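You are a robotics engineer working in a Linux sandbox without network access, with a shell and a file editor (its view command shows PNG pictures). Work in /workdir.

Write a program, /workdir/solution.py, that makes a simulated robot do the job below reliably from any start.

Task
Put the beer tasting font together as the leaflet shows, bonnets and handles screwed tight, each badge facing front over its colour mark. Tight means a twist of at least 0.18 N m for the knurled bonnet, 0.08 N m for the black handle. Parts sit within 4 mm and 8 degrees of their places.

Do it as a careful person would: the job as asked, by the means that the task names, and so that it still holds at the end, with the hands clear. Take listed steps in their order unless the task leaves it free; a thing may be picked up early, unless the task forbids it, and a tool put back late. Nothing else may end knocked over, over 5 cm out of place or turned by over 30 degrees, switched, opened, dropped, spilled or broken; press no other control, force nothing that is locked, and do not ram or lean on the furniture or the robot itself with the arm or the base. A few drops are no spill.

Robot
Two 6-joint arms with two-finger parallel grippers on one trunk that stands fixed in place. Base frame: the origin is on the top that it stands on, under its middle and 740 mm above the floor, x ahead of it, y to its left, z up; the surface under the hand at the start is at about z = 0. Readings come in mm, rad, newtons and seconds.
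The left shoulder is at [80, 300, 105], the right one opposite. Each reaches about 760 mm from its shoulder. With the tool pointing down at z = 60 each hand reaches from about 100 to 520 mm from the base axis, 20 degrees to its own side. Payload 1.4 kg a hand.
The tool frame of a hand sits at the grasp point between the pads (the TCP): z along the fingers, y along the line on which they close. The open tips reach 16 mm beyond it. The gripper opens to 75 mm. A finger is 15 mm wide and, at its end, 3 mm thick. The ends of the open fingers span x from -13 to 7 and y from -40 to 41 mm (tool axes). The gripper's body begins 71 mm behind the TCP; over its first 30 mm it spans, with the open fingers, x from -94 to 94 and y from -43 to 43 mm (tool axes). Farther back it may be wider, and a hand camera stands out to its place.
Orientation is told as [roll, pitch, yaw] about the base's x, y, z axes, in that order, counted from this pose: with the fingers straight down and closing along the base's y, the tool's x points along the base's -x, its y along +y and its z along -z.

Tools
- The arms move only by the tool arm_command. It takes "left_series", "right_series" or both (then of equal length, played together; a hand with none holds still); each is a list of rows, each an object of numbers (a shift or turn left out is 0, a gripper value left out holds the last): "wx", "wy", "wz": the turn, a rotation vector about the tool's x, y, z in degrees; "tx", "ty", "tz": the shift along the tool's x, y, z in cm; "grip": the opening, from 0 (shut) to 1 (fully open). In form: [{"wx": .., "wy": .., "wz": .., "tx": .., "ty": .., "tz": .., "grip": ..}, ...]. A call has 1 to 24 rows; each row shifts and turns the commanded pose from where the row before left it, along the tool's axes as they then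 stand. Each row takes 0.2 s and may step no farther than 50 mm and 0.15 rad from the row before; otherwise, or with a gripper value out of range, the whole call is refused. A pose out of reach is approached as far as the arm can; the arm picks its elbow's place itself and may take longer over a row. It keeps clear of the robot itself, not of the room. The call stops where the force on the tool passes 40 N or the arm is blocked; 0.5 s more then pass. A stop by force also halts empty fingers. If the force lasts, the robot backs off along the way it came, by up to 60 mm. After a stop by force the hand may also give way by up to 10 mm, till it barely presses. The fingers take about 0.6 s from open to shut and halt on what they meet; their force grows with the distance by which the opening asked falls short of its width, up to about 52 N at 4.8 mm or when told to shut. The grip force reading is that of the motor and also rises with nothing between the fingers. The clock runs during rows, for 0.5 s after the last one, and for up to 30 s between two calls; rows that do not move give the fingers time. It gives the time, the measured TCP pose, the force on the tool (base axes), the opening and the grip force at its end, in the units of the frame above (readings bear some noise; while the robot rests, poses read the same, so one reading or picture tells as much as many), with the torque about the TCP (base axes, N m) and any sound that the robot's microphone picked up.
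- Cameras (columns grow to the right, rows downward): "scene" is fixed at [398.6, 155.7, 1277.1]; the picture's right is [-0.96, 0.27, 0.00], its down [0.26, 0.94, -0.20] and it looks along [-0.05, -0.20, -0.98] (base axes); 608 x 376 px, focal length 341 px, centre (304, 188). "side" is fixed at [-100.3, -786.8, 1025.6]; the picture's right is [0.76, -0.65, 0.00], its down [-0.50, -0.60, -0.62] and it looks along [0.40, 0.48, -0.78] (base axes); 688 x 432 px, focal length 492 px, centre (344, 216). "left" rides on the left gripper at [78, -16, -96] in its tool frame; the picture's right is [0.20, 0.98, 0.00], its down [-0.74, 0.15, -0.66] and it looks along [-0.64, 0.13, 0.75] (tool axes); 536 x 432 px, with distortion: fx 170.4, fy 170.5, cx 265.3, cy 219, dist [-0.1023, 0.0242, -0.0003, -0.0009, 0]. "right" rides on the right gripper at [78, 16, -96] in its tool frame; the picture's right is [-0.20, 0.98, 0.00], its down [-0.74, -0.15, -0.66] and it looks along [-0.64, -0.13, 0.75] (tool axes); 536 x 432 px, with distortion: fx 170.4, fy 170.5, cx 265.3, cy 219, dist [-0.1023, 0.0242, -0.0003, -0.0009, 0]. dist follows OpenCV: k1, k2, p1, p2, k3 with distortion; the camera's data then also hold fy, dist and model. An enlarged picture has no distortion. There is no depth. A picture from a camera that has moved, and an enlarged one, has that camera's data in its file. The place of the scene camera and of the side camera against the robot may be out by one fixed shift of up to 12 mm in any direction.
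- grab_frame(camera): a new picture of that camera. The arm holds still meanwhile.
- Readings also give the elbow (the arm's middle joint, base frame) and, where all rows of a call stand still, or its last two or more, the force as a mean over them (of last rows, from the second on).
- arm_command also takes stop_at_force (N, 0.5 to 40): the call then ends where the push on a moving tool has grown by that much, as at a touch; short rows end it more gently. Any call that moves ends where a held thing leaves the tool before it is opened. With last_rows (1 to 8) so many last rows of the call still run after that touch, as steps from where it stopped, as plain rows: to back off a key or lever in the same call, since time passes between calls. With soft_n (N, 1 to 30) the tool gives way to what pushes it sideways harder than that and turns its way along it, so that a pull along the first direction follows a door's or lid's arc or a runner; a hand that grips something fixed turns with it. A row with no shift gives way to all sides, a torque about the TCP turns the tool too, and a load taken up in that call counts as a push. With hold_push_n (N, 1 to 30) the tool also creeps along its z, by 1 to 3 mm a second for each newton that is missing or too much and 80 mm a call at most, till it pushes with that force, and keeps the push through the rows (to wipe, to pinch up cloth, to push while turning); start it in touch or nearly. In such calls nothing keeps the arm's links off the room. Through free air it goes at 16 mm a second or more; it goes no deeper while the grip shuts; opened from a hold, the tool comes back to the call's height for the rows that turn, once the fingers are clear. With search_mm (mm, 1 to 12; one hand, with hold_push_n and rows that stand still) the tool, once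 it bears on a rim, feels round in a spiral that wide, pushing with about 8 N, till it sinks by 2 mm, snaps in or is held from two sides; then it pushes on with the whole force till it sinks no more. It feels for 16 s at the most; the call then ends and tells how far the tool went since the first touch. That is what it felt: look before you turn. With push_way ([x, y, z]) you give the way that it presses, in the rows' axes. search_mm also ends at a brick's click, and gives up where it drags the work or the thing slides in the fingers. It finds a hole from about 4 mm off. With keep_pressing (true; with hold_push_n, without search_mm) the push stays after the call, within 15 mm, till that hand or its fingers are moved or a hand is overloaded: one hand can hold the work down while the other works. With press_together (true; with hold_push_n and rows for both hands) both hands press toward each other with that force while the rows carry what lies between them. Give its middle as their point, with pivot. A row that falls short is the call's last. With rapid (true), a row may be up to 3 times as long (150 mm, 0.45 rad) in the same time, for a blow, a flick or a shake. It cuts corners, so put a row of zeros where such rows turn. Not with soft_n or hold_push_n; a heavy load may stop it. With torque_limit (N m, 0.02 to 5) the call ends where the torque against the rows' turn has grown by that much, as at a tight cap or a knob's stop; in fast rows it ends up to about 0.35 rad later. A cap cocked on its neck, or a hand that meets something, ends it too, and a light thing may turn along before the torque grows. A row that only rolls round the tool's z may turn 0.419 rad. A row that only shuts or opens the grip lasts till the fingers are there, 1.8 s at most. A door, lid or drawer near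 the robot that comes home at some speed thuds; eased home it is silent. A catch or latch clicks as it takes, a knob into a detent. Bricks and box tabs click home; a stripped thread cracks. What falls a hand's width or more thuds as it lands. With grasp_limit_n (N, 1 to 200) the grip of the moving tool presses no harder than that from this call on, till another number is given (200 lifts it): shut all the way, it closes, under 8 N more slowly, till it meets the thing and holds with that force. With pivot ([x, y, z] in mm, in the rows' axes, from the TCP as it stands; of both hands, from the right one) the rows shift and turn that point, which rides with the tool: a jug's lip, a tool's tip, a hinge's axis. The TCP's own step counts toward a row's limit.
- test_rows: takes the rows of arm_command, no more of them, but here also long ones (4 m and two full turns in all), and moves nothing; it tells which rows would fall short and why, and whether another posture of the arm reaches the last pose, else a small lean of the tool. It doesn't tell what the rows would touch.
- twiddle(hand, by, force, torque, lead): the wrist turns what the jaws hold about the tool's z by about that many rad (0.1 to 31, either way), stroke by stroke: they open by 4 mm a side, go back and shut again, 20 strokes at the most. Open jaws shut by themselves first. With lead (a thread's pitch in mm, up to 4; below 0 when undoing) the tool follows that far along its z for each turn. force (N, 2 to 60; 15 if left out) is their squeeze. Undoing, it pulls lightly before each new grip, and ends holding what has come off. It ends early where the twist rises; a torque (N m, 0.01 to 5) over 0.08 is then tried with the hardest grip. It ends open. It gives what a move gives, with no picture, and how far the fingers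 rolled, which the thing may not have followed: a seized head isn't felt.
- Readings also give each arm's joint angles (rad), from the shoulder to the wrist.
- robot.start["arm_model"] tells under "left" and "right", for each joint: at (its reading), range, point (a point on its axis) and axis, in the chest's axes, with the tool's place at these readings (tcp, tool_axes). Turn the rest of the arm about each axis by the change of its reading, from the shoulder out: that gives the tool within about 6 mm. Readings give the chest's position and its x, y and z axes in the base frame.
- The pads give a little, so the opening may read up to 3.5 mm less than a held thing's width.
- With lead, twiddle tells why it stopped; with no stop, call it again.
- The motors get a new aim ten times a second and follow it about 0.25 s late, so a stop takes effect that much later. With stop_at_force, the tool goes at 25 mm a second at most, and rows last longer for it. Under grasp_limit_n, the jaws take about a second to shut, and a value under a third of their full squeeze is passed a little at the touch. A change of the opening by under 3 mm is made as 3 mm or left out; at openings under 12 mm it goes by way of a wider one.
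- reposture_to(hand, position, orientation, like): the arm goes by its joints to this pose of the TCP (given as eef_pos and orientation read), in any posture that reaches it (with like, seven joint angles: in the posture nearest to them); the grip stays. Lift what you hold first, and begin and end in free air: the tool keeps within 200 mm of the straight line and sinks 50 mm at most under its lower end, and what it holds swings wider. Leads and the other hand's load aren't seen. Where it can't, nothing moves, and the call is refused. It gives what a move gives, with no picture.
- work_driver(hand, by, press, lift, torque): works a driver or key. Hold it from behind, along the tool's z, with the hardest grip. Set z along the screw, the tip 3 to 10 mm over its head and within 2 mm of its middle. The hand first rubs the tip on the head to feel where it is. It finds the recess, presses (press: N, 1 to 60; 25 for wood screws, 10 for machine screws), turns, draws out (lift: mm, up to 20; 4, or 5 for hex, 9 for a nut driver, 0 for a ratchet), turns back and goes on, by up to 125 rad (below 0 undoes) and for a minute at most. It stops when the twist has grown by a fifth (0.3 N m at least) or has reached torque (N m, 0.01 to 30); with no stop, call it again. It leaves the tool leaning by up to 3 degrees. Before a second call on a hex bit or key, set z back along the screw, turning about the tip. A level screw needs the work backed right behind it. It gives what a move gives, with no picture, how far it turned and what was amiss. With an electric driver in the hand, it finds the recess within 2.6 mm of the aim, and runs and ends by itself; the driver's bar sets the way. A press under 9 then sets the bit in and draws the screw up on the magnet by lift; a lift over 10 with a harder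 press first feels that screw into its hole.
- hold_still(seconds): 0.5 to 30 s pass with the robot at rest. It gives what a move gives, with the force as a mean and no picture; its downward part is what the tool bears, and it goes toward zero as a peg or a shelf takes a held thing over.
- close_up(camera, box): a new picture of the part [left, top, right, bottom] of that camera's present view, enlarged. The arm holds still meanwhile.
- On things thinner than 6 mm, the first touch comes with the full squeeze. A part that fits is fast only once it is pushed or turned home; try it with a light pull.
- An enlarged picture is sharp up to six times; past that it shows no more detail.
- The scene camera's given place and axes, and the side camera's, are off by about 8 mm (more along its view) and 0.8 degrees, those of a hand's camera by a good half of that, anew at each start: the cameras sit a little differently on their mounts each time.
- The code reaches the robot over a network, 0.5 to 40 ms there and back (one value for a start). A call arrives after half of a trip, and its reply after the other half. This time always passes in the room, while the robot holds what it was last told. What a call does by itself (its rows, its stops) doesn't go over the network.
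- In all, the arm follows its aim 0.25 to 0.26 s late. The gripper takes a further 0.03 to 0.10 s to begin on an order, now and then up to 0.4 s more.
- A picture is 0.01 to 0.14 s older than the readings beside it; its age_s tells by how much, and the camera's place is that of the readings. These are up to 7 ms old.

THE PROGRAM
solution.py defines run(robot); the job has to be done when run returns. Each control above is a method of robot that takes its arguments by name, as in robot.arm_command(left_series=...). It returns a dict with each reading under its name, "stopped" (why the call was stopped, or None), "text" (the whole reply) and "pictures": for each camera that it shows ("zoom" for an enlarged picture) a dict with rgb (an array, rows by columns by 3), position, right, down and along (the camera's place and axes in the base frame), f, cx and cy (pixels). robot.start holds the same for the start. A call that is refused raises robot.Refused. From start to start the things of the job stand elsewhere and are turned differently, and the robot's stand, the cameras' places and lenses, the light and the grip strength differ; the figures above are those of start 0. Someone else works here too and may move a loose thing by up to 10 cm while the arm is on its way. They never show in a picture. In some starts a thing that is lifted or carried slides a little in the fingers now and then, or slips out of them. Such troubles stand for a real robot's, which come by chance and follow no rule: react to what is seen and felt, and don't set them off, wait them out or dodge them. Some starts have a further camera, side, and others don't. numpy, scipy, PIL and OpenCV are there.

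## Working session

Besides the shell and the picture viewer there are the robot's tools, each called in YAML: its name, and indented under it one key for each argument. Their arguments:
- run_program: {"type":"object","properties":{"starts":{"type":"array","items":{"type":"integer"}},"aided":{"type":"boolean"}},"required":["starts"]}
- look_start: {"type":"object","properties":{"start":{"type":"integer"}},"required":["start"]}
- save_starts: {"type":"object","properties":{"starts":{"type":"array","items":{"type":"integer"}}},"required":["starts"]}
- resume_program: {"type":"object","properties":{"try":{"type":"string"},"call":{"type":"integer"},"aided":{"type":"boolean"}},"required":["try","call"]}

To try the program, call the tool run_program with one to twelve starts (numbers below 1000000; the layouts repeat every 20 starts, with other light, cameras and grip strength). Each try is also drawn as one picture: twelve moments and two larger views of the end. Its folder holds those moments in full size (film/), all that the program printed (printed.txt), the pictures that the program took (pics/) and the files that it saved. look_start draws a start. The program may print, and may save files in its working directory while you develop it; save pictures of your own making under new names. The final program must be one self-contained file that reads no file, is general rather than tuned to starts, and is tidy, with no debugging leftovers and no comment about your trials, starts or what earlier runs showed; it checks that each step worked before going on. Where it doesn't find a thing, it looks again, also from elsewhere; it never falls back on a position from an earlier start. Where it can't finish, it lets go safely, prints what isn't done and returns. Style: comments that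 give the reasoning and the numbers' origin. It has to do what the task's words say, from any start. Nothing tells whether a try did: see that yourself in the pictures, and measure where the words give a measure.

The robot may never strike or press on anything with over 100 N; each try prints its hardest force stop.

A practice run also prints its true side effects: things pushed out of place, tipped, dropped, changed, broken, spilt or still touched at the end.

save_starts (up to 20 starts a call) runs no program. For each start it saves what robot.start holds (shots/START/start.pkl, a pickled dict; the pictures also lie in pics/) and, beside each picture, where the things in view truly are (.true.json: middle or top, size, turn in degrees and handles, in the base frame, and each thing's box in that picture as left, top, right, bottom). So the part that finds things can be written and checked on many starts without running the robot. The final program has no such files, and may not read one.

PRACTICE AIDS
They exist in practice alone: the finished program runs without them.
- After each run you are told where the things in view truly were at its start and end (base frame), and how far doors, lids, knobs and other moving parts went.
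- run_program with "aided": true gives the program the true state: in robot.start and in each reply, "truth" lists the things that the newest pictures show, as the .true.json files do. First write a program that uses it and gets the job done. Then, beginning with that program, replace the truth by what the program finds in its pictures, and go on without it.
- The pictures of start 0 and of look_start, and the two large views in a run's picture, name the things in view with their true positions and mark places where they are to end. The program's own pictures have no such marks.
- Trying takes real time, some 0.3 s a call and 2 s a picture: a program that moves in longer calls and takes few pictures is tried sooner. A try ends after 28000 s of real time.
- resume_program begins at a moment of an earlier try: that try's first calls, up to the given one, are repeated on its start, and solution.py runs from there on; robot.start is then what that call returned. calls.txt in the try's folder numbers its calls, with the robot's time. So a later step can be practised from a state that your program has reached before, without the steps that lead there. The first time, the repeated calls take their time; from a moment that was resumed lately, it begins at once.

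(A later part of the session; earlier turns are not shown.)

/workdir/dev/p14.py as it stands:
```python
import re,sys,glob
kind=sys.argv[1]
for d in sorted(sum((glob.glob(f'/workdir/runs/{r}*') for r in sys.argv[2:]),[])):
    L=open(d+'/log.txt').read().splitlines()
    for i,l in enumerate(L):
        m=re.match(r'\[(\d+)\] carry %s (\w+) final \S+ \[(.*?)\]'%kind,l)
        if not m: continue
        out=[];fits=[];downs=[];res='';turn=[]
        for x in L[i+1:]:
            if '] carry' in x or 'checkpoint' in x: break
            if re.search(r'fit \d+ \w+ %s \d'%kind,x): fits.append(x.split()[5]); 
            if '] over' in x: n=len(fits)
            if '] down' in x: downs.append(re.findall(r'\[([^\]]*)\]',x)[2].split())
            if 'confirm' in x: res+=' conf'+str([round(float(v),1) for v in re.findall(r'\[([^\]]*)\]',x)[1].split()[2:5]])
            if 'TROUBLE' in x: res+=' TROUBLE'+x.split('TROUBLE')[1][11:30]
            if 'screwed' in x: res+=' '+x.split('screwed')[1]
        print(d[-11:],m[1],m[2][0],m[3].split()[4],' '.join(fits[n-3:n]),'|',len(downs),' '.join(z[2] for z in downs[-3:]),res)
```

```bash
cd /workdir && cat src/e_arm.py src/d_hand.py
```

```text
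# ======================================================================== the arms

class Arm:
    """One arm with its camera. Poses given to it and by it are true poses in the world, which
    is the base frame as it is tied to the font."""

    def __init__(self, bench, hand):
        self.bench, self.hand, self.posture = bench, hand, Posture(hand, bench.doubts)
        self.command = self.reading()
        self.lens = Picture(bench.robot.start['pictures'][hand])
        self.mount = inv(self.reading()) @ self.lens.C
        self.held, self.grip, self.held_width, self.drift = None, None, 0., np.zeros(6)

    # -------------------------------------------------------------------- readings
    def value(self, name):
        return self.bench.readings[f'{self.hand}_{name}']

    def reading(self):
        R = Rotation.from_euler('xyz', self.value('orientation')).as_matrix()
        return pose(R, self.value('eef_pos')) @ FINGERS_DOWN

    def joints(self):
        return solve_joints(self.hand, self.reading())

    def tool(self):
        return self.posture.tool(self.joints())

    def width(self):
        return max(self.value('gripper_width'), 0.)

    def body(self, margin=2.):
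        """The hand, and the arm's links, as things that hide others or are in their way."""
        points = apply(self.posture.base(), chain(self.hand, self.joints())[0])
        points[0, 2] = 0
        links = [Rod(a, b, 42 + margin, weight=0) for a, b in zip(points[:4], points[1:5])]
        links += [Ball(p, 52 + margin, weight=0) for p in points[1:5]]
        eye = self.mount[:3, 3]
        camera = [Ball(eye + [14, 0, -17], 21, weight=0), Rod(eye + [7, 0, -15], (-13, 0, -122), 8, weight=0)]
        return [Thing('hand', hand_solids(self.width(), margin) + camera, (0, 0, -90), 150, self.tool()),
                Thing('arm', links, points[2], 480, np.eye(4))]

    # -------------------------------------------------------------------- moving
    def send(self, rows, **options):
        """Returns whether all rows ran. Otherwise the command goes on from where the tool is."""
        robot, done = self.bench.robot, True
        for k in range(0, len(rows), 24):
            try:
                self.bench.readings = robot.arm_command(**{self.hand + '_series': rows[k:k + 24]}, **options)
                done = not self.bench.readings['stopped']
            except robot.Refused as why:
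                LOG('REFUSED', why)
                done = False
            if not done:
                break
        distance, angle = apart(self.command, self.reading())
        done = done and distance < 25 and angle < .2
        if not done:
            self.command = self.reading()
        if self.held:
            self.held.T = self.tool() @ self.grip
            if not self.feels(self.held_width):
                part, self.held = self.held, None
                raise Lost(f'the {part.name} slipped out of the fingers')
        return done

    def feels(self, width):
        """Whether the shut fingers hold something that wide; the pads give by up to 3.5 mm."""
        return max(width - 4, width / 3) < self.width() < width + 3

    def follow(self, commands, step=45., opening=None, **options):
        """Straight from command to command, in rows of at most step mm and step / 330 rad."""
        rows = []
        for goal in commands:
            distance, angle = apart(self.command, goal)
            count = max(1, math.ceil(max(distance, angle * 330) / step))
            for left in range(count, 0, -1):
                ahead = between(self.command, goal, 1 / left)
                x = untwist(inv(self.command) @ ahead) * ([.1] * 3 + [1 / DEG] * 3)
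                rows.append(dict(zip(('tx', 'ty', 'tz', 'wx', 'wy', 'wz'), x.tolist())))
                self.command = ahead
        if opening is not None:
            rows[0]['grip'] = min(opening / FULL_WIDTH, 1.)
        return self.send(rows, **options)

    def command_for(self, T):
        return chain(self.hand, self.posture.joints(T))[2]

    def glide(self, *poses, **options):
        return self.follow([self.command_for(T) for T in poses], **options)

    def nudge(self, *poses, learn=.6, step=8., pressing=(0, 0, 0), **options):
        """A short, exact move. The soft joints rest up to 15 mm off their aim, and wander by about
        one, so a share of each miss is learnt and allowed for in the next move; but not a miss
        along the line on which the hand is pressing."""
        goals = [self.command_for(T) for T in poses]
        done = self.follow([goal @ twist(self.drift) for goal in goals], step, **options)
        miss, line = untwist(inv(self.reading()) @ goals[-1]), np.r_[pressing @ self.tool()[:3, :3], 0, 0, 0]
        most = np.repeat((14, .03), 3)
        self.drift = (self.drift + learn * (miss - miss @ line * line)).clip(-most, most)
        return done

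    def miss(self, T, point=PAD_CORNER):
        """By how much a point of the tool misses the place that it has at T."""
        return apply(self.tool(), point) - apply(T, point)

    def settle(self, T, within=.5, point=PAD_CORNER, tries=8):
        """Nudges till the point is so near its place sideways; height is half as critical."""
        for _ in range(tries):
            if np.linalg.norm(self.miss(T, point) * [1, 1, .5]) < within:
                break
            self.nudge(T)

    def open(self, width):
        self.held = None
        self.send([{'grip': min(width / FULL_WIDTH, 1.)}])

    def close(self, force):
        self.send([{'grip': 0.}, {}, {}], grasp_limit_n=force)

    # -------------------------------------------------------------------- planning
    def gaps(self, joints, width, things, load=None):
        """Gaps (mm) by obstacle, by set of joint readings and by point of the hand. The obstacles
        are the table, the arm itself and the things; load is a held part. Also returns each
        point's distance from the fingertips."""
        balls = hand_balls(width, tuple(self.mount[:3, 3]))
        levers = np.hypot(*(balls[:, :3] - PAD_CORNER)[:, ::2].T)
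        kept = np.r_[balls[:-4, 3] + 30, 38, 14, 14, 14]
        if load:
            outline = part_outline(load)
            kept = np.r_[kept, outline[:, 3]]
            balls = np.vstack([balls, np.column_stack([apply(self.grip, outline[:, :3]), outline[:, 3]])])
        base, points, own = self.posture.base(), [], []
        for q in joints:
            links, _, T = chain(self.hand, self.posture.bent(q))
            forearm = links[2] + np.outer((.4, .7, 1), links[3] - links[2])
            hand = apply(T @ twist(self.posture.x[Posture.TOOL]), balls[:, :3])
            points.append(apply(base, np.vstack([hand, forearm])))
            # The robot keeps the camera's lens 45 mm, and the hand 30 mm, off its own foot and upper link.
            rods = [Rod(links[0] * [1, 1, 0], links[0] + 40 * Z, 47), Rod(links[1], links[2], 42)]
            own.append(min((rod.distance(hand) - kept).min() for rod in rods))
        levers = np.r_[levers, np.zeros(len(balls) - len(levers)), [200] * 3]
        radii, points = np.tile(np.r_[balls[:, 3], [55] * 3], len(joints)), np.concatenate(points)
        gaps = np.full((len(things) + 2, len(points)), 99.)
        gaps[0], gaps[1] = points[:, 2] - radii, np.repeat(own, len(levers))
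        for row, thing in zip(gaps[2:], things):
            near = np.flatnonzero(np.linalg.norm(points - thing.centre(), axis=1) - radii < thing.radius + 35)
            if len(near):
                row[near] = thing.distance(points[near]) - radii[near]
        return gaps.reshape(len(gaps), len(joints), -1), levers

    def ease(self, poses, width, *ignore):
        """How well the arm can take these poses for fine work: from 0 (barely) to 1, or below 0.
        The fingertips are placed to half a millimetre, the far parts of the hand to a centimetre."""
        joints = []
        for T in poses:
            joints.append(self.posture.joints(T))
            if joint_room(joints[-1]) < .04:
                return -1.
        gaps, levers = self.gaps(joints, width, [t for t in self.bench.obstacles() if t not in ignore])
        room = (min(map(joint_room, joints)) - .04) / .2
        return min(room, (gaps / (.5 + np.minimum(.1 * levers, 12))).min() - .4, 1.)

    def in_the_way(self):
        return [t for t in self.bench.obstacles() if t is not self.held] + self.bench.other(self).body(margin=35)

    def clearances(self, joints, width, things):
        """Room (mm) for travelling, by set of joint readings and by obstacle, beyond a margin
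        that grows from the fingertips to 8 mm. Unknown loose parts are up to 76 mm high, so the
        table counts as 60 mm higher; the rest is in the room that a route keeps."""
        gaps, levers = self.gaps(joints, width, things, self.held)
        gaps[0] -= 60
        return (gaps - np.minimum(.15 * levers, 8)).min(2).T

    def detour(self, start, goal, boldness, random):
        """Random joint readings beside the straight way: drawn in rather than raised, for a
        part that slips out should not fall far, nor onto the font."""
        shares = random.uniform(-.15, 1.15, 3)[[0, 1, 1, 1, 2, 2]]
        T = chain(self.hand, start + (goal - start) * shares + random.normal(0, .1 + .4 * boldness, 6) * [1, 0, 0, 1, 1, 1])[2]
        top = max(chain(self.hand, q)[2][2, 3] for q in (start, goal))
        T[:3, 3] += (arm_base(self.hand) - T[:3, 3]) * random.uniform(-.1, .6)
        T[2, 3] = random.uniform(100, top + 60 + 300 * boldness)
        return solve_joints(self.hand, T).clip(*(JOINT_RANGE + [.08, -.08]).T)

    def route(self, goal, width, spare):
        """Joint readings to pass on the way to goal with so many mm to spare, or None. If the
        straight way is not free, random branches grow from both ends till two meet, and the
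        detour is then cut and pulled short."""
        start, random, things = self.joints(), np.random.default_rng(0), self.in_the_way()
        ends = self.clearances([start, goal], width, things)
        # The way may come as near to a thing as its ends do, but only near those ends.
        slack, most = np.full(ends.shape[1], 1.), np.full(ends.shape[1], spare)
        slack[0], most[1] = 8, 2

        def free(a, b):
            way = joint_steps(a, b, 20)[::-1]
            from_ends = np.abs(way[:, None] - [start, goal]).max(2, keepdims=True)
            needed = np.minimum((ends - slack + 2.5 * spare * from_ends).min(1), most)
            return all((self.clearances(way[k::5], width, things) > needed[k::5]).all() for k in range(min(5, len(way))))

        def nearest(branches, q):
            return min(branches, key=lambda branch: np.linalg.norm((branch[-1] - q) * JOINT_LEVERS))

        trees, way = ([[start]], [[goal]]), [start, goal] if free(start, goal) else None
        for attempt in range(1000):
            if way:
                break
            side, aim = attempt % 2, self.detour(start, goal, min(attempt / 600, 1), random)
            branch = nearest(trees[side], aim)
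            via = branch[-1] + (aim - branch[-1]) * random.choice((.15, .4, 1))
            if free(branch[-1], via):
                trees[side].append(branch + [via])
                other = nearest(trees[1 - side], via)
                if free(via, other[-1]):
                    way = (branch + [via] + other[::-1])[::1 - 2 * side]
        if not way:
            return None
        stops = [0]
        while stops[-1] < len(way) - 1:
            stops.append(next(k for k in range(len(way) - 1, 0, -1) if k == stops[-1] + 1 or free(way[stops[-1]], way[k])))
        way = [way[k] for k in stops]
        for share, k in itertools.product((.6, .4, .25), range(1, len(way) - 1)):
            via = way[k] + share * ((way[k - 1] + way[k + 1]) / 2 - way[k])
            if free(way[k - 1], via) and free(via, way[k + 1]):
                way[k] = via
        return way[1:]

    def travel(self, T, opening=None):
        """To T along a free way. In joint space no point of the way is out of reach. The arm
        trails its aim by a row or so, and would cut corners without a pause at each."""
        goal, self.drift = self.posture.joints(T), np.zeros(6)
        for _ in range(3):
            routes = (self.route(goal, max(self.width(), opening or 0), spare) for spare in (20, 10, 4))
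            stops = next(filter(None, routes), None)
            if stops is None:
                raise Failed(f'there is no free way for the {self.hand} arm')
            way = np.vstack([[a, *joint_steps(a, b, 40)] for a, b in zip([self.joints()] + stops, stops)])
            if self.follow([chain(self.hand, q)[2] for q in way[1:]], step=49, opening=opening):
                return
        raise Failed(f'the {self.hand} arm is stopped on its way')

    # -------------------------------------------------------------------- seeing
    def pictures(self, *regions, wide=True):
        """The wide picture, and an enlarged one of each region (centre, radius)."""
        C, robot = self.tool() @ self.mount, self.bench.robot
        self.lens.C = C
        shots = [robot.grab_frame(camera=self.hand)['pictures'][self.hand]] if wide else []
        shots += [robot.close_up(camera=self.hand, box=zoom_box(self.lens, *region))['pictures']['zoom'] for region in regions]
        return [Picture(shot, C) for shot in shots]

    def in_view(self, part, T, tool):
        """The share of a part at T that no other thing hides from the camera."""
        eye = apply(tool, self.mount[:3, 3])
        sights = apply(T, part_outline(part)[:, :3]) - eye
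        others = [thing for thing in self.bench.things if thing.kind and math.dist(thing.T[:2, 3], T[:2, 3]) > 10 and thing is not part]
        return 1 - np.mean(np.any([thing.hides(eye, sights) for thing in others], 0))

    def expect(self, thing):
        """How the twist by which this hand misjudges a thing goes with the errors of arms and
        boards, and that twist's covariance."""
        rate, board = np.zeros((6, 72)), thing.board or thing
        if thing is not self.held:
            rate[:, Doubts.SLOTS[self.hand]] = -adjoint(inv(thing.T)) @ self.posture.move_to(self.joints())
        if board.name in Doubts.SLOTS:
            rate[:, Doubts.SLOTS[board.name]] = adjoint(inv(thing.T) @ board.T)
        return rate, rate @ self.bench.doubts.cov @ rate.T + thing.doubt + spread([.2] * 3, [.001] * 3)

    def match(self, thing, pictures, **effort):
        """Fits a thing in this hand's pictures."""
        prior, C = self.expect(thing)[1], self.tool() @ self.mount
        for picture in pictures:
            picture.C = C
        return search([(p, thing.solids) for p in pictures], thing.T, prior, self.bench.blockers(thing), **effort)

    def second_look(self, thing, pictures, fit):
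        """Tries whether a big thing's fit is a false one. Returns the one to go by."""
        bench = self.bench
        if thing is bench.font:
            # Its true fits score 0.6 or more; after a false one, the arm's errors are in doubt.
            kept = bench.doubts.cov
            bench.doubts.renew(self.hand, Posture.DOUBT / 4, keep=1.)
            other = self.match(thing, pictures, budget=15000, keep=6) if fit.score < .6 else fit
            if other.score > .55 and other.merit > 1.2 * fit.merit + 10:
                LOG('second look', round(fit.score, 2))
                return other
            bench.doubts.cov = kept
        elif bench.slide(thing, pictures, fit):
            return self.match(thing, pictures)
        return fit

    def sight(self, thing, pictures, least=.35, wary=False, **effort):
        """Fits a thing. If the share least of its edges is found, the misfit is shared out
        between the thing's pose and the arm's errors. Returns whether it was."""
        fit = self.match(thing, pictures, **effort)
        if thing.radius > 100 and (wary or fit.score < .6 and fit.hits > 40 and not thing.kind):
            fit = self.second_look(thing, pictures, fit)
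        (rate, prior), C = self.expect(thing), pictures[0].C
        self.bench.note(self.hand, thing, pictures, fit)
        if min(fit.score, fit.all_round) < least or fit.hits < 20:
            return False
        self.bench.learn(rate, prior, fit)
        self.bench.correct(thing, prior, fit)
        C = thing.T @ inv(fit.T) @ C
        for picture in pictures:
            picture.C = C
        if self.held:
            self.held.T = self.tool() @ self.grip
        return True


def joint_steps(a, b, step):
    """Joint readings from a (left out) to b that move the tool by about step mm each."""
    turn_rate = np.abs([b[0] - a[0], (b - a)[1:4].sum(), b[4] - a[4], b[5] - a[5]])
    count = max(np.linalg.norm((b - a) * JOINT_LEVERS), 320 * np.linalg.norm(turn_rate)) / step
    return np.linspace(a, b, math.ceil(count + 1e-9) + 1)[1:]


@functools.lru_cache(maxsize=None)
def part_outline(part):
    """Points with radii that cover a part."""
    if part.kind in ('tray', 'grid'):
        return np.array([(x, y, z, 0) for x in np.linspace(-135, 135, 19) for y in (-28, 0, 28) for z in (0, part.height)])
    if part.kind == 'badge':
        return np.array([(0, 25 * math.sin(a), 47 + 25 * math.cos(a), 4) for a in np.arange(12) * 30 * DEG] + [(0, 0, 8, 8)])
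    r = {'pin': 7, 'washer': 10.5, 'bonnet': 15.6, 'handle': 13}[part.kind]
    return np.array([(r * math.cos(a), r * math.sin(a), z, 0) for a in np.arange(8) * 45 * DEG
                     for z in np.linspace(0, part.height, part.height // 15 + 2)])


def zoom_box(lens, centre, radius):
    """The part of a camera's view that holds a ball; enlarging gains nothing beyond six times."""
    point = apply(inv(lens.C), centre)
    uv = lens.pixels(point + radius * np.vstack([across(unit(point)), -np.array(across(unit(point)))]))
    half = lens.size * np.clip((np.ptp(uv, axis=0) / lens.size).max(), 1 / 6, 1) / 2
    middle = np.clip(lens.pixels(point), half, lens.size - half)
    return [int(v) for v in np.r_[middle - half, middle + half].round()]


# ======================================================================== the hand's shape
# Tool axes; y counts from a pad's face. Measured in pictures of the gripper: each finger is a
# triangle with a straight edge on the camera's side and a long wing on the other.

FINGER = np.array([[7, 0, 16], [-6, 0, 16], [7, 3.4, 16], [-6, 3.4, 16], [14, 0, -66],
                   [13, 26, -52], [13, 26, -70], [-50, 0, -38], [-50, 12, -38], [-50, 20, -70], [-50, 0, -70]])
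WING = np.array([[x, y, z] for x, z in ((-50, -38), (-50, -70), (-90, -63), (-90, -70)) for y in (0, 14)])
PAD_CORNER = np.array([7., 0., 16.])
FULL_WIDTH = 75.


def hand_solids(width, margin):
    fingers = [Hull((part + [0, width / 2, 0]) * [1, s, 1], margin) for part in (FINGER, WING) for s in (-1, 1)]
    return fingers + [Box((-94, -46, -64), (14, 46, -110), weight=0), upright(-44, 0, -200, -110, 38, weight=0)]


def finger_edges(width, eye):
    """The fingers' outlines as the hand's camera, at eye, sees them against the table."""
    lines = []
    for s in (-1, 1):
        def line(a, b, outward, weight=1.):
            a, b = ((np.array(p) + [0, width / 2, 0]) * [1, s, 1] for p in (a, b))
            lines.append(Line(a, b, np.array(outward) * [1, s, 1], DARK, weight))

        beside = s * eye[1] - width / 2
        line((9.7, 8.1, -18.5), (11.6, 19.45, -48), Y)
        for y in (.6, 1.1):
            line((7, y, 16), (7, y + .3, 16), Z, 2.)
        if beside < -5:
            line((7.1, 3.5, 13.5), (9.4, 6.85, -13.5), Y)
            if width > 10:
                line((-6.2, -.3, 14), (-50.5, 2.2, -38), -Y)
        elif beside > 5 and width > 10:
            line((7, -.75, 14), (15.3, 2.4, -48), -Y)
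    return lines


@functools.lru_cache(maxsize=64)
def hand_balls(width, eye):
    """Points with radii that cover the hand and its camera, for keeping clear of things."""
    balls = []
    for z in (16, 8, 0, -10, -20, -30, -40, -50, -60, -68):
        wing, edge = np.interp(-z, [-16, 38, 52, 63], [-6, -50, -64, -90]), np.interp(-z, [-16, 68], [7, 14])
        thick = np.interp(-z, [-16, 16, 52], [3.4, 7.5, 26])
        for x in np.linspace(wing, edge, int((edge - wing) / 11) + 2):
            outside = min(thick, np.interp(x, [-90, -50, 13], [14, 20, 26]))
            balls += [(x, s * (width / 2 + y), z, 0) for s in (-1, 1) for y in (0, outside)]
    balls += [(x, y, -84, 13) for x in np.linspace(-80, 0, 6) for y in (-31, -10, 10, 31)]
    balls += [(-88, y, -67, 8) for y in (-24, -12, 0, 12, 24)]
    balls += [(-44, 0, z, r) for z, r in ((-112, 34), (-140, 36), (-166, 42))]
    lens = np.add(eye, [7, 0, -9])
    balls += [(*lens, 30)] + [(*(lens + t * ([-13, 0, -122] - lens)), 14) for t in (.35, .55, .75)]
    return np.array(balls)


def find_mount(pictures, widths, nominal):
    """The camera's pose in the tool's axes, from pictures of the fingers at several openings.
    It is within 13 mm and about half a degree of the nominal one."""
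    for picture in pictures:
        picture.C = nominal.copy()
    views = [(p, finger_edges(w, nominal[:3, 3])) for p, w in zip(pictures, widths)]
    fit = search(views, np.eye(4), spread([5.5] * 3, [.003] * 3))
    return inv(fit.T) @ nominal, fit.score


# ======================================================================== the arm's errors

class Doubts:
    """The covariance of a Kalman filter over the errors of both arms and both boards."""

    SLOTS = {'left': slice(0, 30), 'right': slice(30, 60), 'parts board': slice(60, 66), 'handle board': slice(66, 72)}

    def __init__(self):
        self.cov = np.zeros((72, 72))

    def renew(self, name, cov, keep=0.):
        """Of name's errors the share keep stays, and new ones with this covariance are added."""
        shares = np.ones(72)
        shares[self.SLOTS[name]] = keep
        self.cov = self.cov * np.outer(shares, shares)
        self.cov[self.SLOTS[name], self.SLOTS[name]] += cov

    def learn(self, rate, prior, fit):
        """A fit found the twist rate @ errors + others, of covariance prior. Returns the errors."""
        gain = self.cov @ rate.T @ np.linalg.inv(prior)
        self.cov -= gain @ (prior - fit.cov) @ gain.T
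        return {name: gain[slot] @ fit.x for name, slot in self.SLOTS.items()}


class Posture:
    """Where the tool truly is at given joint readings, learnt from sightings of known things.

    x holds the joints' zero errors, the base's and the tool's offsets, the joints' give under
    gravity, and a rest that holds only near the last sighting. Together they reach 20 mm and
    6 degrees; what is left after a few sightings is about a millimetre."""

    ZERO, BASE, TOOL, GIVE, NEAR = slice(0, 6), slice(6, 12), slice(12, 18), slice(18, 24), slice(24, 30)
    NEAR_SIGMA = (.0015, .0015, .0015, .0025, .0025, .0025)
    DOUBT = spread((.015, .015, .02, .04, .04, .05), (15, 15, 8, .02, .02, .015),
                   [1.2] * 3, [.008] * 3, (0, .001, .0015, .005, .005, 0), NEAR_SIGMA)
    BASE_PIVOT = shift(400, 0, 0)

    def __init__(self, hand, doubts):
        self.hand, self.doubts, self.last = hand, doubts, np.zeros(6)
        self.x = np.zeros(30)
        self.x[self.GIVE] = 0, .001, .001, .002, 0, 0
        doubts.renew(hand, self.DOUBT)

    def nearness(self, q):
        return math.exp(-((q - self.last) ** 2).sum() / .5)

    def bent(self, q):
        load = gravity_torques(*chain(self.hand, q))
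        return q + self.x[self.ZERO] + load * self.x[self.GIVE] + self.nearness(q) * self.x[self.NEAR]

    def base(self):
        return self.BASE_PIVOT @ twist(self.x[self.BASE]) @ inv(self.BASE_PIVOT)

    def tool(self, q):
        return self.base() @ chain(self.hand, self.bent(q))[2] @ twist(self.x[self.TOOL])

    def joints(self, T):
        """The readings at which the tool truly is at T."""
        q = want = solve_joints(self.hand, inv(self.base()) @ T @ inv(twist(self.x[self.TOOL])))
        for _ in range(2):
            q = q + want - self.bent(q)
        return q

    def move_to(self, q):
        """Prepares for a sighting at q. Returns the tool's world twist per unit of each error."""
        if not np.array_equal(q, self.last):
            keep = np.ones(30)
            keep[self.NEAR] = self.nearness(q)
            self.x, self.last = self.x * keep, q
            self.doubts.renew(self.hand, spread([0] * 24, self.NEAR_SIGMA) * (1.05 - keep[-1] ** 2), keep)
        points, axes, T = chain(self.hand, self.bent(q))
        J = adjoint(self.base()) @ np.hstack([np.cross(points, axes), axes]).T
        return np.hstack([J, adjoint(self.BASE_PIVOT), adjoint(self.tool(q)), J * gravity_torques(points, axes, T), J])
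```

```bash
cd /workdir && cat dev/harness.py dev/why.py dev/e19.py; grep -n "^def \|^class \|    def " src/b_vision.py; sed -n '/^class Fit/,/^def slid/p' src/b_vision.py
```

```text
# ---------------------------------------------------------------- practice harness (not in the final program)
import pickle, time, traceback, os
np.set_printoptions(precision=2, suppress=True, linewidth=200)
class Spy:
    def __init__(s, robot, n=0):
        s._r, s.n, s.log, s.start, s.Refused, s.truth = robot, n, [], robot.start, robot.Refused, robot.start.get('truth')
    def __getattr__(s, k):
        f = getattr(s._r, k)
        def call(**kw):
            s.n += 1
            r = f(**kw)
            if r.get('truth'): s.truth = r['truth']
            s.log.append((s.n, k, kw, {a: b for a, b in r.items() if a != 'pictures'}))
            if k == 'arm_command' and r['stopped']: LOG('stopped', r['stopped'])
            return r
        return call
class Pk(pickle.Pickler):
    def persistent_id(s, o):
        if isinstance(o, Spy): return 'robot'
        if isinstance(o, type) and globals().get(o.__name__) is o and o.__module__ == Bench.__module__: return o.__name__
class Upk(pickle.Unpickler):
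    def persistent_load(s, k): return SPY if k == 'robot' else globals()[k]
def checkpoint(b):
    r = b.readings; b.readings = {k: v for k, v in r.items() if k != 'pictures'}
    with open(f'ck{SPY.n}.pkl', 'wb') as f: Pk(f).dump(b)
    LOG('checkpoint', SPY.n)
def restore(path):
    SPY.n = int(path.split('ck')[-1].split('.')[0])
    BENCHES.append(Upk(open('/workdir/runs/' + path, 'rb')).load()); b = BENCHES[-1]
    for n, C in b.cameras.items():
        if isinstance(C, np.ndarray): b.cameras[n] = b.earlier[n][0]
    b.boards = [t for t in b.things if t.name in STORED]
    for p in b.parts: p.solids = part_model(p.kind, p.colour).solids
    return b
def LOG(*a):
    with open('log.txt', 'a') as f: print(f'[{SPY.n}]', *a, file=f)
def draw(p, items, blockers=(), px=5):
    im = np.ascontiguousarray(p.rgb).copy()
    for solids, T in items:
        E = seen_edges(p, solids, T, blockers, px)
        for (u, v), e in zip(p.pixels(apply(inv(p.C) @ T, E[:, :3])), E):
            cv2.circle(im, (int(u * 16), int(v * 16)), 12, (0, 255, 0) if np.any(e[9:12]) else (255, 0, 255), -1, cv2.LINE_AA, 4)
    return im
NOTES = [0]
def note(self, camera, thing, pictures, fit):
    NOTES[0] += 1
    LOG('fit', NOTES[0], camera, thing.name, f'{min(fit.score,fit.all_round):.2f} {fit.hits:.0f} x', fit.x[:3], fit.x[3:] / DEG, 'sd', np.sqrt(np.diag(fit.cov))[:3])
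    os.makedirs('fits', exist_ok=True)
    bl = self.blockers(thing)
    ims = [draw(p, [(thing.solids, fit.T)], bl) for p in pictures]
    h = max(i.shape[0] for i in ims)
    im = np.hstack([np.pad(i[::-1, ::-1] if camera in SIDE else i, ((0, h - len(i)), (0, 0), (0, 0))) for i in ims])
    cv2.imwrite(f'fits/{NOTES[0]:03d}_{SPY.n}_{camera}_{thing.name.replace(" ", "")}.jpg', im[..., ::-1], [1, 92])
    if KEEP:
        ps = []
        for p in pictures:
            q = Picture.__new__(Picture); q.__dict__ = {**p.__dict__, 'cache': {}, 'C': p.C.copy()}; ps.append(q)
        with open(f'fits/{NOTES[0]:03d}.pkl', 'wb') as f: Pk(f).dump(dict(pictures=ps, thing=thing, T=fit.T, x=fit.x, blockers=bl))
KEEP = True
Bench.note = note
def truth(*names):
    SPY.grab_frame(camera='scene')
    for t in SPY.truth or ():
        if any(n in t['name'] for n in names): LOG('  truth', t['name'], t['centre'], 'yaw', t.get('yaw'), 'tilt', t.get('tilt'), t.get('foot_top_z'))
BENCHES = []
_init = Bench.__init__
def init(self, robot): BENCHES.append(self); _init(self, robot)
Bench.__init__ = init
real_run = globals().get('run')
def run(robot):
    global SPY
    SPY = Spy(robot)
    try: (globals().get('experiment') or real_run)(SPY)
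    except Exception: LOG(traceback.format_exc()); print(traceback.format_exc().splitlines()[-1])
    finally: BENCHES and checkpoint(BENCHES[-1]); pickle.dump(SPY.log, open('calls.pkl', 'wb'))
Box.axes = (0, 1, 2)
exec(open('/workdir/dev/rep.py').read())
def load(path):
    b=ld('/workdir/runs/'+path)
    for p in b.parts: p.solids = part_model(p.kind, p.colour).solids
    return b
def why(b,part,T0=None,n=8,grasps=None):
    T0=part.T if T0 is None else T0;res=[]
    things=[t for t in b.obstacles() if t is not part];names=['table','self']+[t.name for t in things]
    for arm in b.arms.values():
        for gi,g in enumerate(grasps or list_grasps(part.kind)):
            for S in symmetries(part.kind):
                T=T0@S;tool=T@g.G
                if tool[2,2]>.4: continue
                poses=[tool,way_off(part,T,tool)@tool,shift(z=22)@tool];js=[arm.posture.joints(P) for P in poses]
                room=min(map(joint_room,js))
                if room<.04: continue
                gaps,lev=arm.gaps(js,g.opening,things);r=gaps/(.5+np.minimum(.1*lev,12))-.4
                i,j,k=np.unravel_index(r.argmin(),r.shape)
                res.append((round(min(r.min(),(room-.04)/.2),2),arm.hand,gi,'z',tool[:3,2].round(1),names[i],'pose',j,'lever',round(lev[k]),'gap',round(gaps[i,j,k],1),'room',round(room,2)))
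    for r in sorted(res,key=lambda r:-r[0])[:n]: print(*r)
def first(run):
    f=sorted(glob.glob(f'/workdir/runs/{run}/ck*.pkl'),key=lambda f:int(f.split('ck')[-1][:-4]))[0];b=load(f.split('runs/')[1])
    for h in SIDE: setp(b,h,park_poses(h)[-1])
    return b
def upto(b,kind):
    t,g=b.all('tray')[0],b.all('grid')[0];t.T=b.font.T@flat(TRAY_X,0,math.pi/2,8.2);g.T=shift(0,0,16)@t.T
    for kk in list(HEIGHTS)[:list(HEIGHTS).index(kind)]:
        for p,y in zip(b.all(kk),(95,0,-95)): p.T=b.font.T@shift(TAP_X,y,HEIGHTS[kk][0])

def tr(arm, tag):
    r = SPY.grab_frame(camera=arm.hand)
    h = arm.held or arm.bench.last
    for t in r['truth']:
        if ('handle' in t['name'] or 'pin' in t['name']) and abs(t['centre'][1]) < 30 and t['centre'][2] > 150:
            LOG(tag, t['name'], t['centre'], 'tilt', t.get('tilt'), {k: v for k, v in t.items() if k not in ('name', 'centre', 'tilt', 'box', 'size')})
    LOG('   belief', apply(inv(arm.bench.font.T), h.centre()) - (TAP_X, 0, 0) + (355, 0, 0), 'axis', h.T[:3, 2] / DEG)

def lower(carry):
    arm, part, way = carry.arm, carry.end.part, carry.end.way
    arm.bench.last = part
    sideways = unit(np.cross(way, part.centre() - apply(arm.tool(), arm.mount[:3, 3])))
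    ahead = np.cross(sideways, way); LOG('ahead', ahead)
    tr(arm, 'over')
    for a in (3, 1.5, 0, -1.5, -3):
        aside = a * ahead
        for h in (8, 3, -2, -7):
            arm.nudge(shift(*aside) @ carry.tool(h), learn=.5, step=4, pressing=way)
            LOG('down', a, h, part.T[:3, 3] - carry.end_T[:3, 3], arm.value('force'))
        tr(arm, f'a={a}')
        arm.nudge(shift(*aside) @ carry.tool(6), learn=0, step=4)
        LOG('up', part.T[:3, 3] - carry.end_T[:3, 3], arm.value('force'))
        tr(arm, 'lifted')
    raise SystemError

def experiment(robot):
    b = restore('041_start75/ck926.pkl')
    rest(b)
12:def samples(length, gap):
17:class Solid:
21:    def __init__(self, look=ANY, weight=1.):
24:    def hides(self, eye, sights):
27:    def distance(self, points):
30:    def measures(self, picture, T, blockers):
35:class Hull(Solid):
38:    def __init__(self, corners, margin=0.):
43:    def hides(self, eye, sights):
48:    def distance(self, points):
52:class Box(Solid):
56:    def __init__(self, corner, opposite, look=ANY, weight=1., face=None, axes=(0, 1, 2)):
61:    def edges(self, eye, gap):
73:    def hides(self, eye, sights):
78:    def distance(self, points):
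83:class Rod(Solid):
87:    def __init__(self, a, b, r0, r1=None, look=ANY, weight=1., ends=(FLAT_END, FLAT_END), sides=True):
94:    def edges(self, eye, gap):
113:    def hides(self, eye, sights):
124:    def distance(self, points):
132:class Ball(Solid):
133:    def __init__(self, centre, r, look=ANY, weight=1.):
137:    def edges(self, eye, gap):
142:    def hides(self, eye, sights):
146:    def distance(self, points):
150:class Ring(Solid):
153:    def __init__(self, centre, normal, r, look=ANY, weight=1.):
157:    def edges(self, eye, gap):
162:class Line(Solid):
163:    def __init__(self, a, b, outward, look=ANY, weight=1.):
167:    def edges(self, eye, gap):
172:class Slots(Solid):
176:    def __init__(self, reach, z, pitch, count):
181:    def measures(self, picture, T, blockers):
199:def circle(plane, r, gap):
205:def upright(x, y, z0, z1, r0, r1=None, **how):
209:def turned(profile, **how):
216:class Thing:
222:    def __init__(self, name, solids, middle, radius, T=None):
226:    def centre(self):
229:    def distance(self, points):
233:    def hides(self, eye, sights):
244:class Picture:
247:    def __init__(self, data, C=None):
256:    def pixels(self, points):
265:    def shows(self, points, border=3):
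271:    def blurred(self, sigma):
274:    def gradients(self, sigma):
286:def seen_edges(picture, solids, T, blockers=(), spacing=5):
291:    def gap(point):
313:def edge_pixels(picture, e, to_camera):
322:def edge_rates(picture, e, to_camera, uv, normal):
329:def edge_candidates(picture, uv, normal, tangent, look, reach):
345:class Fit:
354:    def __init__(self, views, T, prior, reaches, blockers=(), start=None):
368:    def _search(self, picture, e, reach):
375:    def _step(self, J, weight, reach, side, offsets, contrasts, stiffness):
393:    def heed(self, measures):
402:def search(views, T, prior, blockers=(), budget=3000, keep=3):
437:def slid(views, fit, blockers):
446:def edge_scores(picture, e, normal, T, twists, step):
class Fit:
    """Moves a model from the pose T by the twist x that lays its edges on the pictures'.

    views pairs each picture with the model's solids, and prior is the covariance of x. reaches
    are the shrinking distances (mrad of view) within which edges are sought. hits counts the
    edge points found and score is their share. all_round is that share with all sides of the
    outline counting alike, so that two parallel lines do not pass for a pin. merit ranks fits:
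    an edge point that is missing counts half as much against one as a hit counts for it."""

    def __init__(self, views, T, prior, reaches, blockers=(), start=None):
        self.x = np.zeros(6) if start is None else np.array(start, float)
        self.T, self.cov = T @ twist(self.x), prior
        stiffness = np.linalg.inv(prior)
        for k, reach in enumerate(reaches):
            if k in (0, len(reaches) // 2):
                edges = [(p, seen_edges(p, solids, self.T, blockers)) for p, solids in views]
            found = [self._search(p, e, reach) for p, e in edges if len(e) > 2]
            if not found:
                self.score = self.all_round = self.hits = self.merit = 0.
                return
            self._step(*map(np.concatenate, zip(*found)), stiffness)
            self.T = T @ twist(self.x)

    def _search(self, picture, e, reach):
        to_camera, reach = inv(picture.C) @ self.T, max(1.5, reach * picture.f / 1000)
        uv, normal, tangent = edge_pixels(picture, e, to_camera)
        side = np.round(np.arctan2(*normal.T) * 4 / math.pi).astype(int) % 8
        return (edge_rates(picture, e, to_camera, uv, normal), e[:, WEIGHT], np.full(len(e), reach), side,
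                *edge_candidates(picture, uv, normal, tangent, e[:, LOOK], reach))

    def _step(self, J, weight, reach, side, offsets, contrasts, stiffness):
        """Robust least squares, in which each point takes its likeliest candidate anew.
        A contrast of 0.008 is the cameras' grain; from 0.05 on an edge is plain."""
        d, rows = np.zeros(6), np.arange(len(J))
        for width in np.outer((.6, .6, .3, .3, .3, .3), reach):
            errors = offsets - (J @ d)[:, None]
            pick = (np.minimum(contrasts, .12) * np.exp(-.5 * (errors / width[:, None]) ** 2)).argmax(1)
            error, contrast = errors[rows, pick], contrasts[rows, pick] - .008
            w = weight * np.clip(contrast / .04, 0, 1) / (4 * width * (1 + (error / width) ** 2)) ** 2
            self.cov = np.linalg.inv(J.T @ (J * w[:, None]) + stiffness)
            d = self.cov @ (J.T @ (offsets[rows, pick] * w) - stiffness @ self.x)
        self.x = untwist(twist(self.x) @ twist(d))
        found = np.clip(contrast / .02, 0, 1) * np.exp(-.5 * (error / np.maximum(.7, reach / 3)) ** 2)
        self.hits = weight @ found
        self.score, self.merit = self.hits / weight.sum(), self.hits - weight.sum() / 3
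        evened = weight / (np.bincount(side, weight)[side] + .03 * weight.sum())
        self.all_round = evened @ found / evened.sum()

    def heed(self, measures):
        """Takes in further measures, each good to 1.3 mm."""
        d = np.zeros(6)
        for offset, rate in measures:
            gain = self.cov @ rate / (rate @ self.cov @ rate + 1.3 ** 2)
            d, self.cov = d + gain * (offset - rate @ d), self.cov - np.outer(gain, rate @ self.cov)
        self.x, self.T = untwist(twist(self.x) @ twist(d)), self.T @ twist(d)


def search(views, T, prior, blockers=(), budget=3000, keep=3):
    """The best Fit, begun from those of many trial poses whose edges match best.

    The trials fill the prior out to 2.7 sigma, most densely where the pictures change most, and
    3 mm at least, by which the play in a joint can shift the view. A narrow picture joins the
    trials only if no wider one from its camera is there."""
    root, seen = np.linalg.cholesky(prior + spread([1.2] * 3, [0] * 3)), []
    for picture, solids in views:
        if not any(p.C is picture.C and p.f < picture.f for p, _ in views):
            e = seen_edges(picture, solids, T, blockers)
            e = e[np.linspace(0, len(e) - 1, min(len(e), 200)).astype(int)]
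            if len(e) > 4:
                uv, normal, _ = edge_pixels(picture, e, inv(picture.C) @ T)
                seen.append((picture, e, normal, edge_rates(picture, e, inv(picture.C) @ T, uv, normal)))
    if not seen:
        return Fit(views, T, prior, (FINE_REACH,), blockers)
    rates = np.concatenate([rate * 1000 / picture.f for picture, _, _, rate in seen]) @ root
    squares, ways = np.linalg.eigh(rates.T @ rates / len(rates))
    motion, step = np.sqrt(squares.clip(min=1e-9)), max(3., 1500 / max(p.f for p, *_ in seen))
    while np.prod(2 * np.floor(2.7 * motion / step) + 1) > 2 * budget:
        step *= 1.1
    trials = lattice(*[(math.floor(2.7 * m / step), 1) for m in motion])
    trials = trials[np.linalg.norm(trials * step / motion, axis=1) < 2.9]
    twists = (trials * step / motion) @ (root @ ways).T
    scores = sum(edge_scores(*view[:3], T, twists, step) for view in seen)
    reaches = np.geomspace(2.5 * step, FINE_REACH, 6)
    fits = [Fit(views, T, prior, reaches, blockers)] if keep > 2 else []
    while len(fits) < keep and np.isfinite(scores.max()):
        fits.append(Fit(views, T, prior, reaches, blockers, twists[scores.argmax()]))
        scores[np.abs(trials - trials[scores.argmax()]).max(1) < 2] = -np.inf
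    best = max(fits, key=lambda fit: fit.merit - .5 * fit.x @ np.linalg.solve(prior, fit.x))
    best.heed([m for p, solids in views for solid in solids for m in solid.measures(p, best.T, blockers)])
    return best


def slid(views, fit, blockers):
```

```bash
cd /workdir && cat src/c_models.py; ls; ls runs 2>/dev/null | tail -20
```

```text
# ======================================================================== the things
# Sizes come from fitting these solids to hand-camera pictures from many sides.
# The font's origin is on the table under its column; x points from the taps to the column.

TAP_X, TAP_PITCH, TAP_TOP, SOCKET_TOP = -89.9, 95., 197.7, 214.7
PLATE_TOP, FENCE_X, TRAY_X, BOARD_TOP = 8.2, -81.2, -109.2, 10.
BRIGHT = (1 / 3,) * 3
COLOURS = {'yellow': (0., 1., -1.), 'blue': (-1., 0., 1.), 'red': (1., -1., 0.)}


def font_model():
    solids = [Box((-194.4, -149, 0), (52.9, 149, PLATE_TOP), weight=.5),
              Box((FENCE_X, -141.8, PLATE_TOP), (-75.9, 141.8, 17.3), DARK),
              upright(0, 0, 22, 169.9, 27.2, look=WARM, ends=(NO_END, NO_END)),
              upright(0, 0, PLATE_TOP, 13.2, 43.4, look=WARM, weight=.5, sides=False),
              Rod((0, -132, 169.9), (0, 132, 169.9), 26.4, look=WARM)]
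    solids += [Box((-132.5, s * 136.75, PLATE_TOP), (FENCE_X, s * 141.8, 17.3), DARK) for s in (-1, 1)]
    for y in (TAP_PITCH, 0, -TAP_PITCH):
        solids += [Box((-7.45, y - 14.45, 192), (7.45, y + 14.45, SOCKET_TOP), DARK),
                   Box((-7.75, y - 12.15, 200.6), (-7.45, y + 12.15, 212.1), BRIGHT, face=-X),
                   upright(TAP_X, y, 184, TAP_TOP, 11.05, ends=(NO_END, FLAT_END)),
                   upright(TAP_X, y, 154, 184, 13.5, ends=(NO_END, NO_END)),
                   Rod((TAP_X, y, 166.2), (-33, y, 166.2), 7.9, weight=.5, ends=(NO_END, NO_END)),
                   Rod((-33, y, 166.2), (-15, y, 166.2), 15, weight=0),
                   upright(-111.5, y, 112, 141, 6, weight=.5, ends=(FLAT_END, NO_END)),
                   Rod((-111.5, y, 141), (-100, y, 160.7), 6, weight=.3, ends=(NO_END, NO_END))]
    return Thing('font', solids, (-70, 0, 100), 230)


def parts_board_model():
    solids = [Box((-109.2, -64.2, 0), (109.2, 64.2, BOARD_TOP), WARM), Box((-100, -60, BOARD_TOP), (100, -30, 21.2))]
    solids += [upright(x, 0, BOARD_TOP, 18, 7.2, look=DARK, weight=.3, ends=(NO_END, NO_END)) for x in (-75, 0, 75)]
    return Thing('parts board', solids, (0, 0, 10), 130, np.eye(4))


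def handle_board_model():
    solids = [Box((-109.4, -64.4, 0), (109.4, 64.4, BOARD_TOP), WARM)]
    solids += [Box((x - 7.55, -42.35, BOARD_TOP), (x + 7.55, -13.65, 25.8)) for x in (-75, 0, 75)]
    return Thing('handle board', solids, (0, 0, 10), 130, np.eye(4))


def leaflet_model(width):
    """A card, 297 mm high, that leans back by 30 degrees on a stand. It faces -x."""
    corners = np.array([(0, 1, 0), (0, -1, 0), (148, -1, 257), (148, 1, 257)]) * [1, width / 2, 1]
    rim = [Line(a, b, (a + b) / 2 - corners.mean(0), BRIGHT) for a, b in zip(corners, np.roll(corners, 1, 0))]
    return Thing('leaflet', rim + [Hull(np.vstack([corners, corners[:2] + 200 * X]), -1)], (90, 0, 110), 290)


def part_model(kind, colour=None):
    """A part's origin is the middle of its foot. A badge faces -x; tray and grid lie along x."""
    if kind == 'pin':
        # Chrome mirrors its surroundings along the outline, so the rims count for more.
        foot = dict(ends=(FLAT_END, NO_END))
        solids = [upright(0, 0, 0, 14, 3, **foot), Ball((0, 0, 19.7), 6.8, weight=.7),
                  upright(0, 0, 25.4, 50, 3.9, weight=.7, **foot), upright(0, 0, 50, 64.3, 3.95, **foot),
                  upright(0, 0, 64.3, 66, 3.95, 2.9, weight=2.)]
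    elif kind == 'washer':
        # White, but in the hand's shade it is darker than what lies behind it.
        solids = [upright(0, 0, 0, 5, 10.45), Ring((0, 0, 5), Z, 4.8, weight=.5)]
    elif kind == 'bonnet':
        solids = [upright(0, 0, 0, 15.9, 15.6), Ring((0, 0, 15.9), Z, 4.8, DARK), Ring((0, 0, 0), -Z, 11.5)]
    elif kind == 'handle':
        solids = [upright(0, 0, 0, 15.7, 9.2, look=WARM)]
        solids += turned([(15.7, 9.2), (64.5, 13.25), (71, 12.05), (74.3, 5)], look=DARK)
    elif kind == 'badge':
        ink = {'yellow': DARK, None: ANY}.get(colour, BRIGHT)
        solids = [Rod((-.2, 0, 47), (4, 0, 47), 29, look=DARK, ends=(NO_END, FLAT_END)),
                  Rod((-3.6, 0, 47), (-.2, 0, 47), 28.8, look=COLOURS.get(colour, ANY)),
                  Ring((-3.6, 0, 47), -X, 25.3, ink), Box((-3.5, -11, 0), (3.5, 11, 20), DARK, .5)]
    elif kind == 'tray':
        solids = [Box((-134.5, -27.7, 0), (134.5, 27.7, 21.5), DARK)]
    else:
        solids = [Box((-134.8, -27.8, 6.2), (134.8, 27.8, 13.8), axes=(0,)), Slots(123, 13.8, 8.9, 5),
                  Box((-123, -20.3, 13.8), (123, 20.3, 13.81), DARK, face=Z, axes=(0,))]
    height, radius = {'pin': (66, 35), 'washer': (5, 12), 'bonnet': (16, 19), 'handle': (75, 40),
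                      'badge': (76, 42), 'tray': (22, 140), 'grid': (14, 140)}[kind]
    part = Thing(f'{colour} {kind}' if colour else kind, solids, (0, 0, height / 2), radius)
    part.kind, part.colour, part.height = kind, colour, height
    return part


# Where the parts belong on their boards: kind, y and z. They come in threes, 75 mm apart in x.
STORED = {'parts board': (('pin', -45, BOARD_TOP), ('washer', 0, 18), ('bonnet', 44.5, BOARD_TOP)),
          'handle board': (('handle', 45, BOARD_TOP), ('badge', -28, BOARD_TOP))}
STORED_DOUBT = spread(1.5, 1.5, .5, .01, .01, .01)
FOUND_DOUBT = spread(5, 4, .3, .002, .002, .015)       # of a thing that a fixed camera has found
__pycache__
dev
lg
lt
mk
par
pics
runs
shots
solution.py
src
start0
v
vf
vz
040_start44
040_start46
040_start52
040_start53
040_start54
040_start55
040_start57
041_start62
041_start63
041_start65
041_start67
041_start68
041_start69
041_start70
041_start71
041_start75
041_start76
041_start78
041_start79
042_start75
```

```bash
cd /workdir && grep -E "down|up |ahead" runs/042_start75/log.txt | cut -c1-150; python dev/p14.py handle 041 | tail -45
```

```text
[960] ahead [ 0.77  0.64 -0.  ]
[962] down 3 8 [ 3.09  2.43 11.3 ] [1.2, 2.8, 4.2]
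[963] down 3 3 [ 3.51  3.39 11.06] [1.2, 0.2, 1.3]
[964] down 3 -2 [ 3.88  3.68 10.94] [-2.1, -1.4, 0.0]
[965] down 3 -7 [ 4.23  4.28 10.85] [-1.2, -0.7, 2.1]
[967] up [ 1.5   1.47 10.81] [-2.8, -0.6, -4.3]
[969] down 1.5 8 [-1.04 -0.39 10.98] [1.2, 2.4, 1.9]
[970] down 1.5 3 [ 0.13 -0.83  3.26] [4.5, 5.4, 6.0]
[971] down 1.5 -2 [-1.33 -1.93  1.02] [1.6, 1.1, 3.8]
[972] down 1.5 -7 [-0.62 -0.76  0.82] [0.7, 1.1, 5.8]
[974] up [-1.73 -1.71  1.19] [-2.8, -2.5, -4.9]
[976] down 0 8 [-1.8  -2.1   1.38] [-1.9, -3.1, -5.9]
[977] down 0 3 [-1.38 -1.85  1.57] [1.8, 1.4, 2.0]
[978] down 0 -2 [-0.39  0.02  1.2 ] [-1.3, -1.3, 0.6]
[979] down 0 -7 [0.46 0.79 0.99] [0.6, 0.5, 2.4]
[981] up [1.99 2.46 7.53] [-2.6, -3.8, -4.6]
[983] down -1.5 8 [ 2.33  2.05 10.78] [-1.0, -1.3, -3.2]
[984] down -1.5 3 [0.68 0.41 4.  ] [2.0, 2.1, 2.3]
[985] down -1.5 -2 [-1.05 -0.78  1.04] [2.1, 1.3, 2.4]
[986] down -1.5 -7 [-0.12 -0.49  0.83] [1.3, 0.5, 4.0]
[988] up [-1.95 -1.85  1.1 ] [-4.7, -4.5, -10.1]
[990] down -3 8 [-2.15 -1.84  1.3 ] [-1.4, -2.0, -5.5]
[991] down -3 3 [-1.22 -1.45  5.98] [2.1, 1.0, 2.2]
[992] down -3 -2 [-0.56 -0.83  1.39] [4.6, 4.0, 6.5]
[993] down -3 -7 [-0.33  0.26  1.3 ] [1.9, 1.9, 2.8]
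[995] up [-2.18 -1.59  1.51] [-4.5, -3.9, -9.8]
041_start62 778 r 2.4 0.54 0.60 0.58 | 3 8.52 2.99 0.01  conf[0.5, -0.1, 0.0]  2 1084
041_start62 884 r 2.4 0.55 0.41 0.43 | 3 9.25 3. 0.09  conf[-0.3, -0.1, 0.5]  2 1082
041_start62 980 r 2.4 0.51 0.52 0.55 | 3 8.09 2.7 0.86  conf[0.2, 0.2, 0.1]  2 1082
041_start63 1209 l 2.1 0.58 0.78 0.83 | 2 7.22 0.41  conf[0.1, 0.1, 0.4]  2 1087
041_start63 1318 r 2.4 0.69 0.45 0.50 | 3 8.82 1.8 0.12  conf[0.5, -0.0, 0.6]  2 1084
041_start63 1426 r 2.4 0.47 0.38 0.42 | 3 9.56 3.98 0.27  conf[0.2, -0.2, 0.4]  2 1085
041_start65 811 r 2.4 0.55 0.70 0.69 | 3 8.73 2.98 0.15  conf[1.0, 0.2, -0.2]  2 1081
041_start65 920 r 2.4 0.36 0.46 0.50 | 3 9.18 4.07 0.02  conf[0.7, -0.2, -0.0]  2 1083
041_start65 1027 r 2.1 0.54 0.60 0.57 | 3 9.4 4.55 0.03  conf[-0.7, -0.1, 0.3]  2 1084
041_start67 907 r 2.4 0.71 0.69 0.67 | 4 5.52 1.7 1.43  conf[1.2, 0.3, -0.3]  2 1084
041_start67 1017 r 2.4 0.37 0.38 0.48 | 3 9.14 3.62 -2.53  TROUBLE is not where it wa TROUBLE is nowhere to be s TROUBLE is nowhere to be s
041_start68 1033 r 2.2 0.67 0.73 0.64 | 3 8.95 2.99 1.37  conf[0.8, 0.2, -0.3]  2 1084
041_start68 1136 r 2.2 0.81 0.52 0.51 | 3 8.48 2.75 0.76  conf[0.6, 0.2, -0.2]  2 1086
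041_start68 1269 r 1.9 0.93 0.84 0.84 | 2 7.33 1.  conf[0.4, -0.0, 0.2]  2 1085
041_start69 864 r 2.4 0.51 0.64 0.64 | 2 7.77 0.72  conf[0.5, 0.2, -0.4]  2 1085
041_start69 964 r 2.4 0.42 0.52 0.47 | 3 9.48 5.34 0.12  conf[0.8, 0.2, -0.2]  2 1078
041_start69 1064 r 2.4 0.82 0.54 0.52 | 3 9.58 4.56 0.68  conf[0.5, -0.3, 0.2]  2 1083
041_start70 868 l 2.2 0.45 0.58 0.54 | 3 10.11 4.76 0.31  conf[-0.1, 0.2, 0.1]  2 1086
041_start70 978 r 2.4 0.40 0.41 0.43 | 2 8.17 1.29  conf[0.5, 0.2, -0.0]  2 1085
041_start70 1082 r 2.4 0.46 0.42 0.51 | 3 9.04 3.79 -0.2  conf[0.1, -0.3, 0.3]  2 1081
041_start71 862 l 2.4 0.37 0.45 0.52 | 3 9.01 3.51 -0.64  conf[-0.1, 0.2, -0.1]  2 1085
041_start71 977 r 2.4 0.71 0.50 0.50 | 2 7.45 1.21  conf[1.1, -0.3, -0.0]  0 1826 TROUBLE does not get tight
041_start71 1119 r 2.4 0.18 0.22 0.20 | 0   TROUBLE is not where it wa TROUBLE is nowhere to be s TROUBLE is nowhere to be s
041_start75 821 l 2.4 0.47 0.41 0.44 | 2 6.81 -0.38  conf[0.2, 0.3, 0.3]  2 1085
041_start75 926 r 2.2 0.42 0.40 0.39 | 5 7.88 3.62 -2.44  TROUBLE is not where it wa TROUBLE is nowhere to be s TROUBLE is nowhere to be s
041_start76 904 l 2.4 0.49 0.48 0.57 | 2 6.87 0.01  conf[-0.1, 0.2, 0.2]  2 1083
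041_start76 1014 l 2.2 0.47 0.55 0.48 | 3 9.47 3.4 0.58  conf[0.5, -0.3, -0.3]  2 1084
041_start76 1123 r 2.4 0.45 0.38 0.45 | 3 8.23 2.52 -0.79  conf[-0.3, -0.3, 0.2]  2 1085
041_start78 846 r 2.4 0.48 0.65 0.65 | 4 8.71 5.75 1.04  conf[0.8, 0.4, -0.1]  2 1084
041_start78 952 r 2.2 0.65 0.44 0.43 | 5 9.59 7.02 1.23  conf[0.3, 0.3, 0.0]  2 1090
041_start78 1066 r 2.2  | 0   TROUBLE is not where it wa
041_start78 1158 r 1.3 0.88 0.74 0.79 | 3 8.72 3.49 0.34  conf[0.5, 0.3, 0.3]  2 1094
041_start79 847 r 2.4 0.50 0.73 0.72 | 2 7.59 1.01  conf[0.7, 0.1, -0.3]  2 1076
041_start79 951 r 2.4 0.41 0.52 0.53 | 3 9.97 2.95 0.1  conf[0.2, -0.3, -0.1]  2 1083
041_start79 1118 l 1.7 0.86 | 0   TROUBLE slipped out of the
041_start79 1151 l 1.7 0.77 0.73 0.75 | 3 10.45 2.41 0.25  conf[0.5, 0.1, 0.1]  2 1081
```

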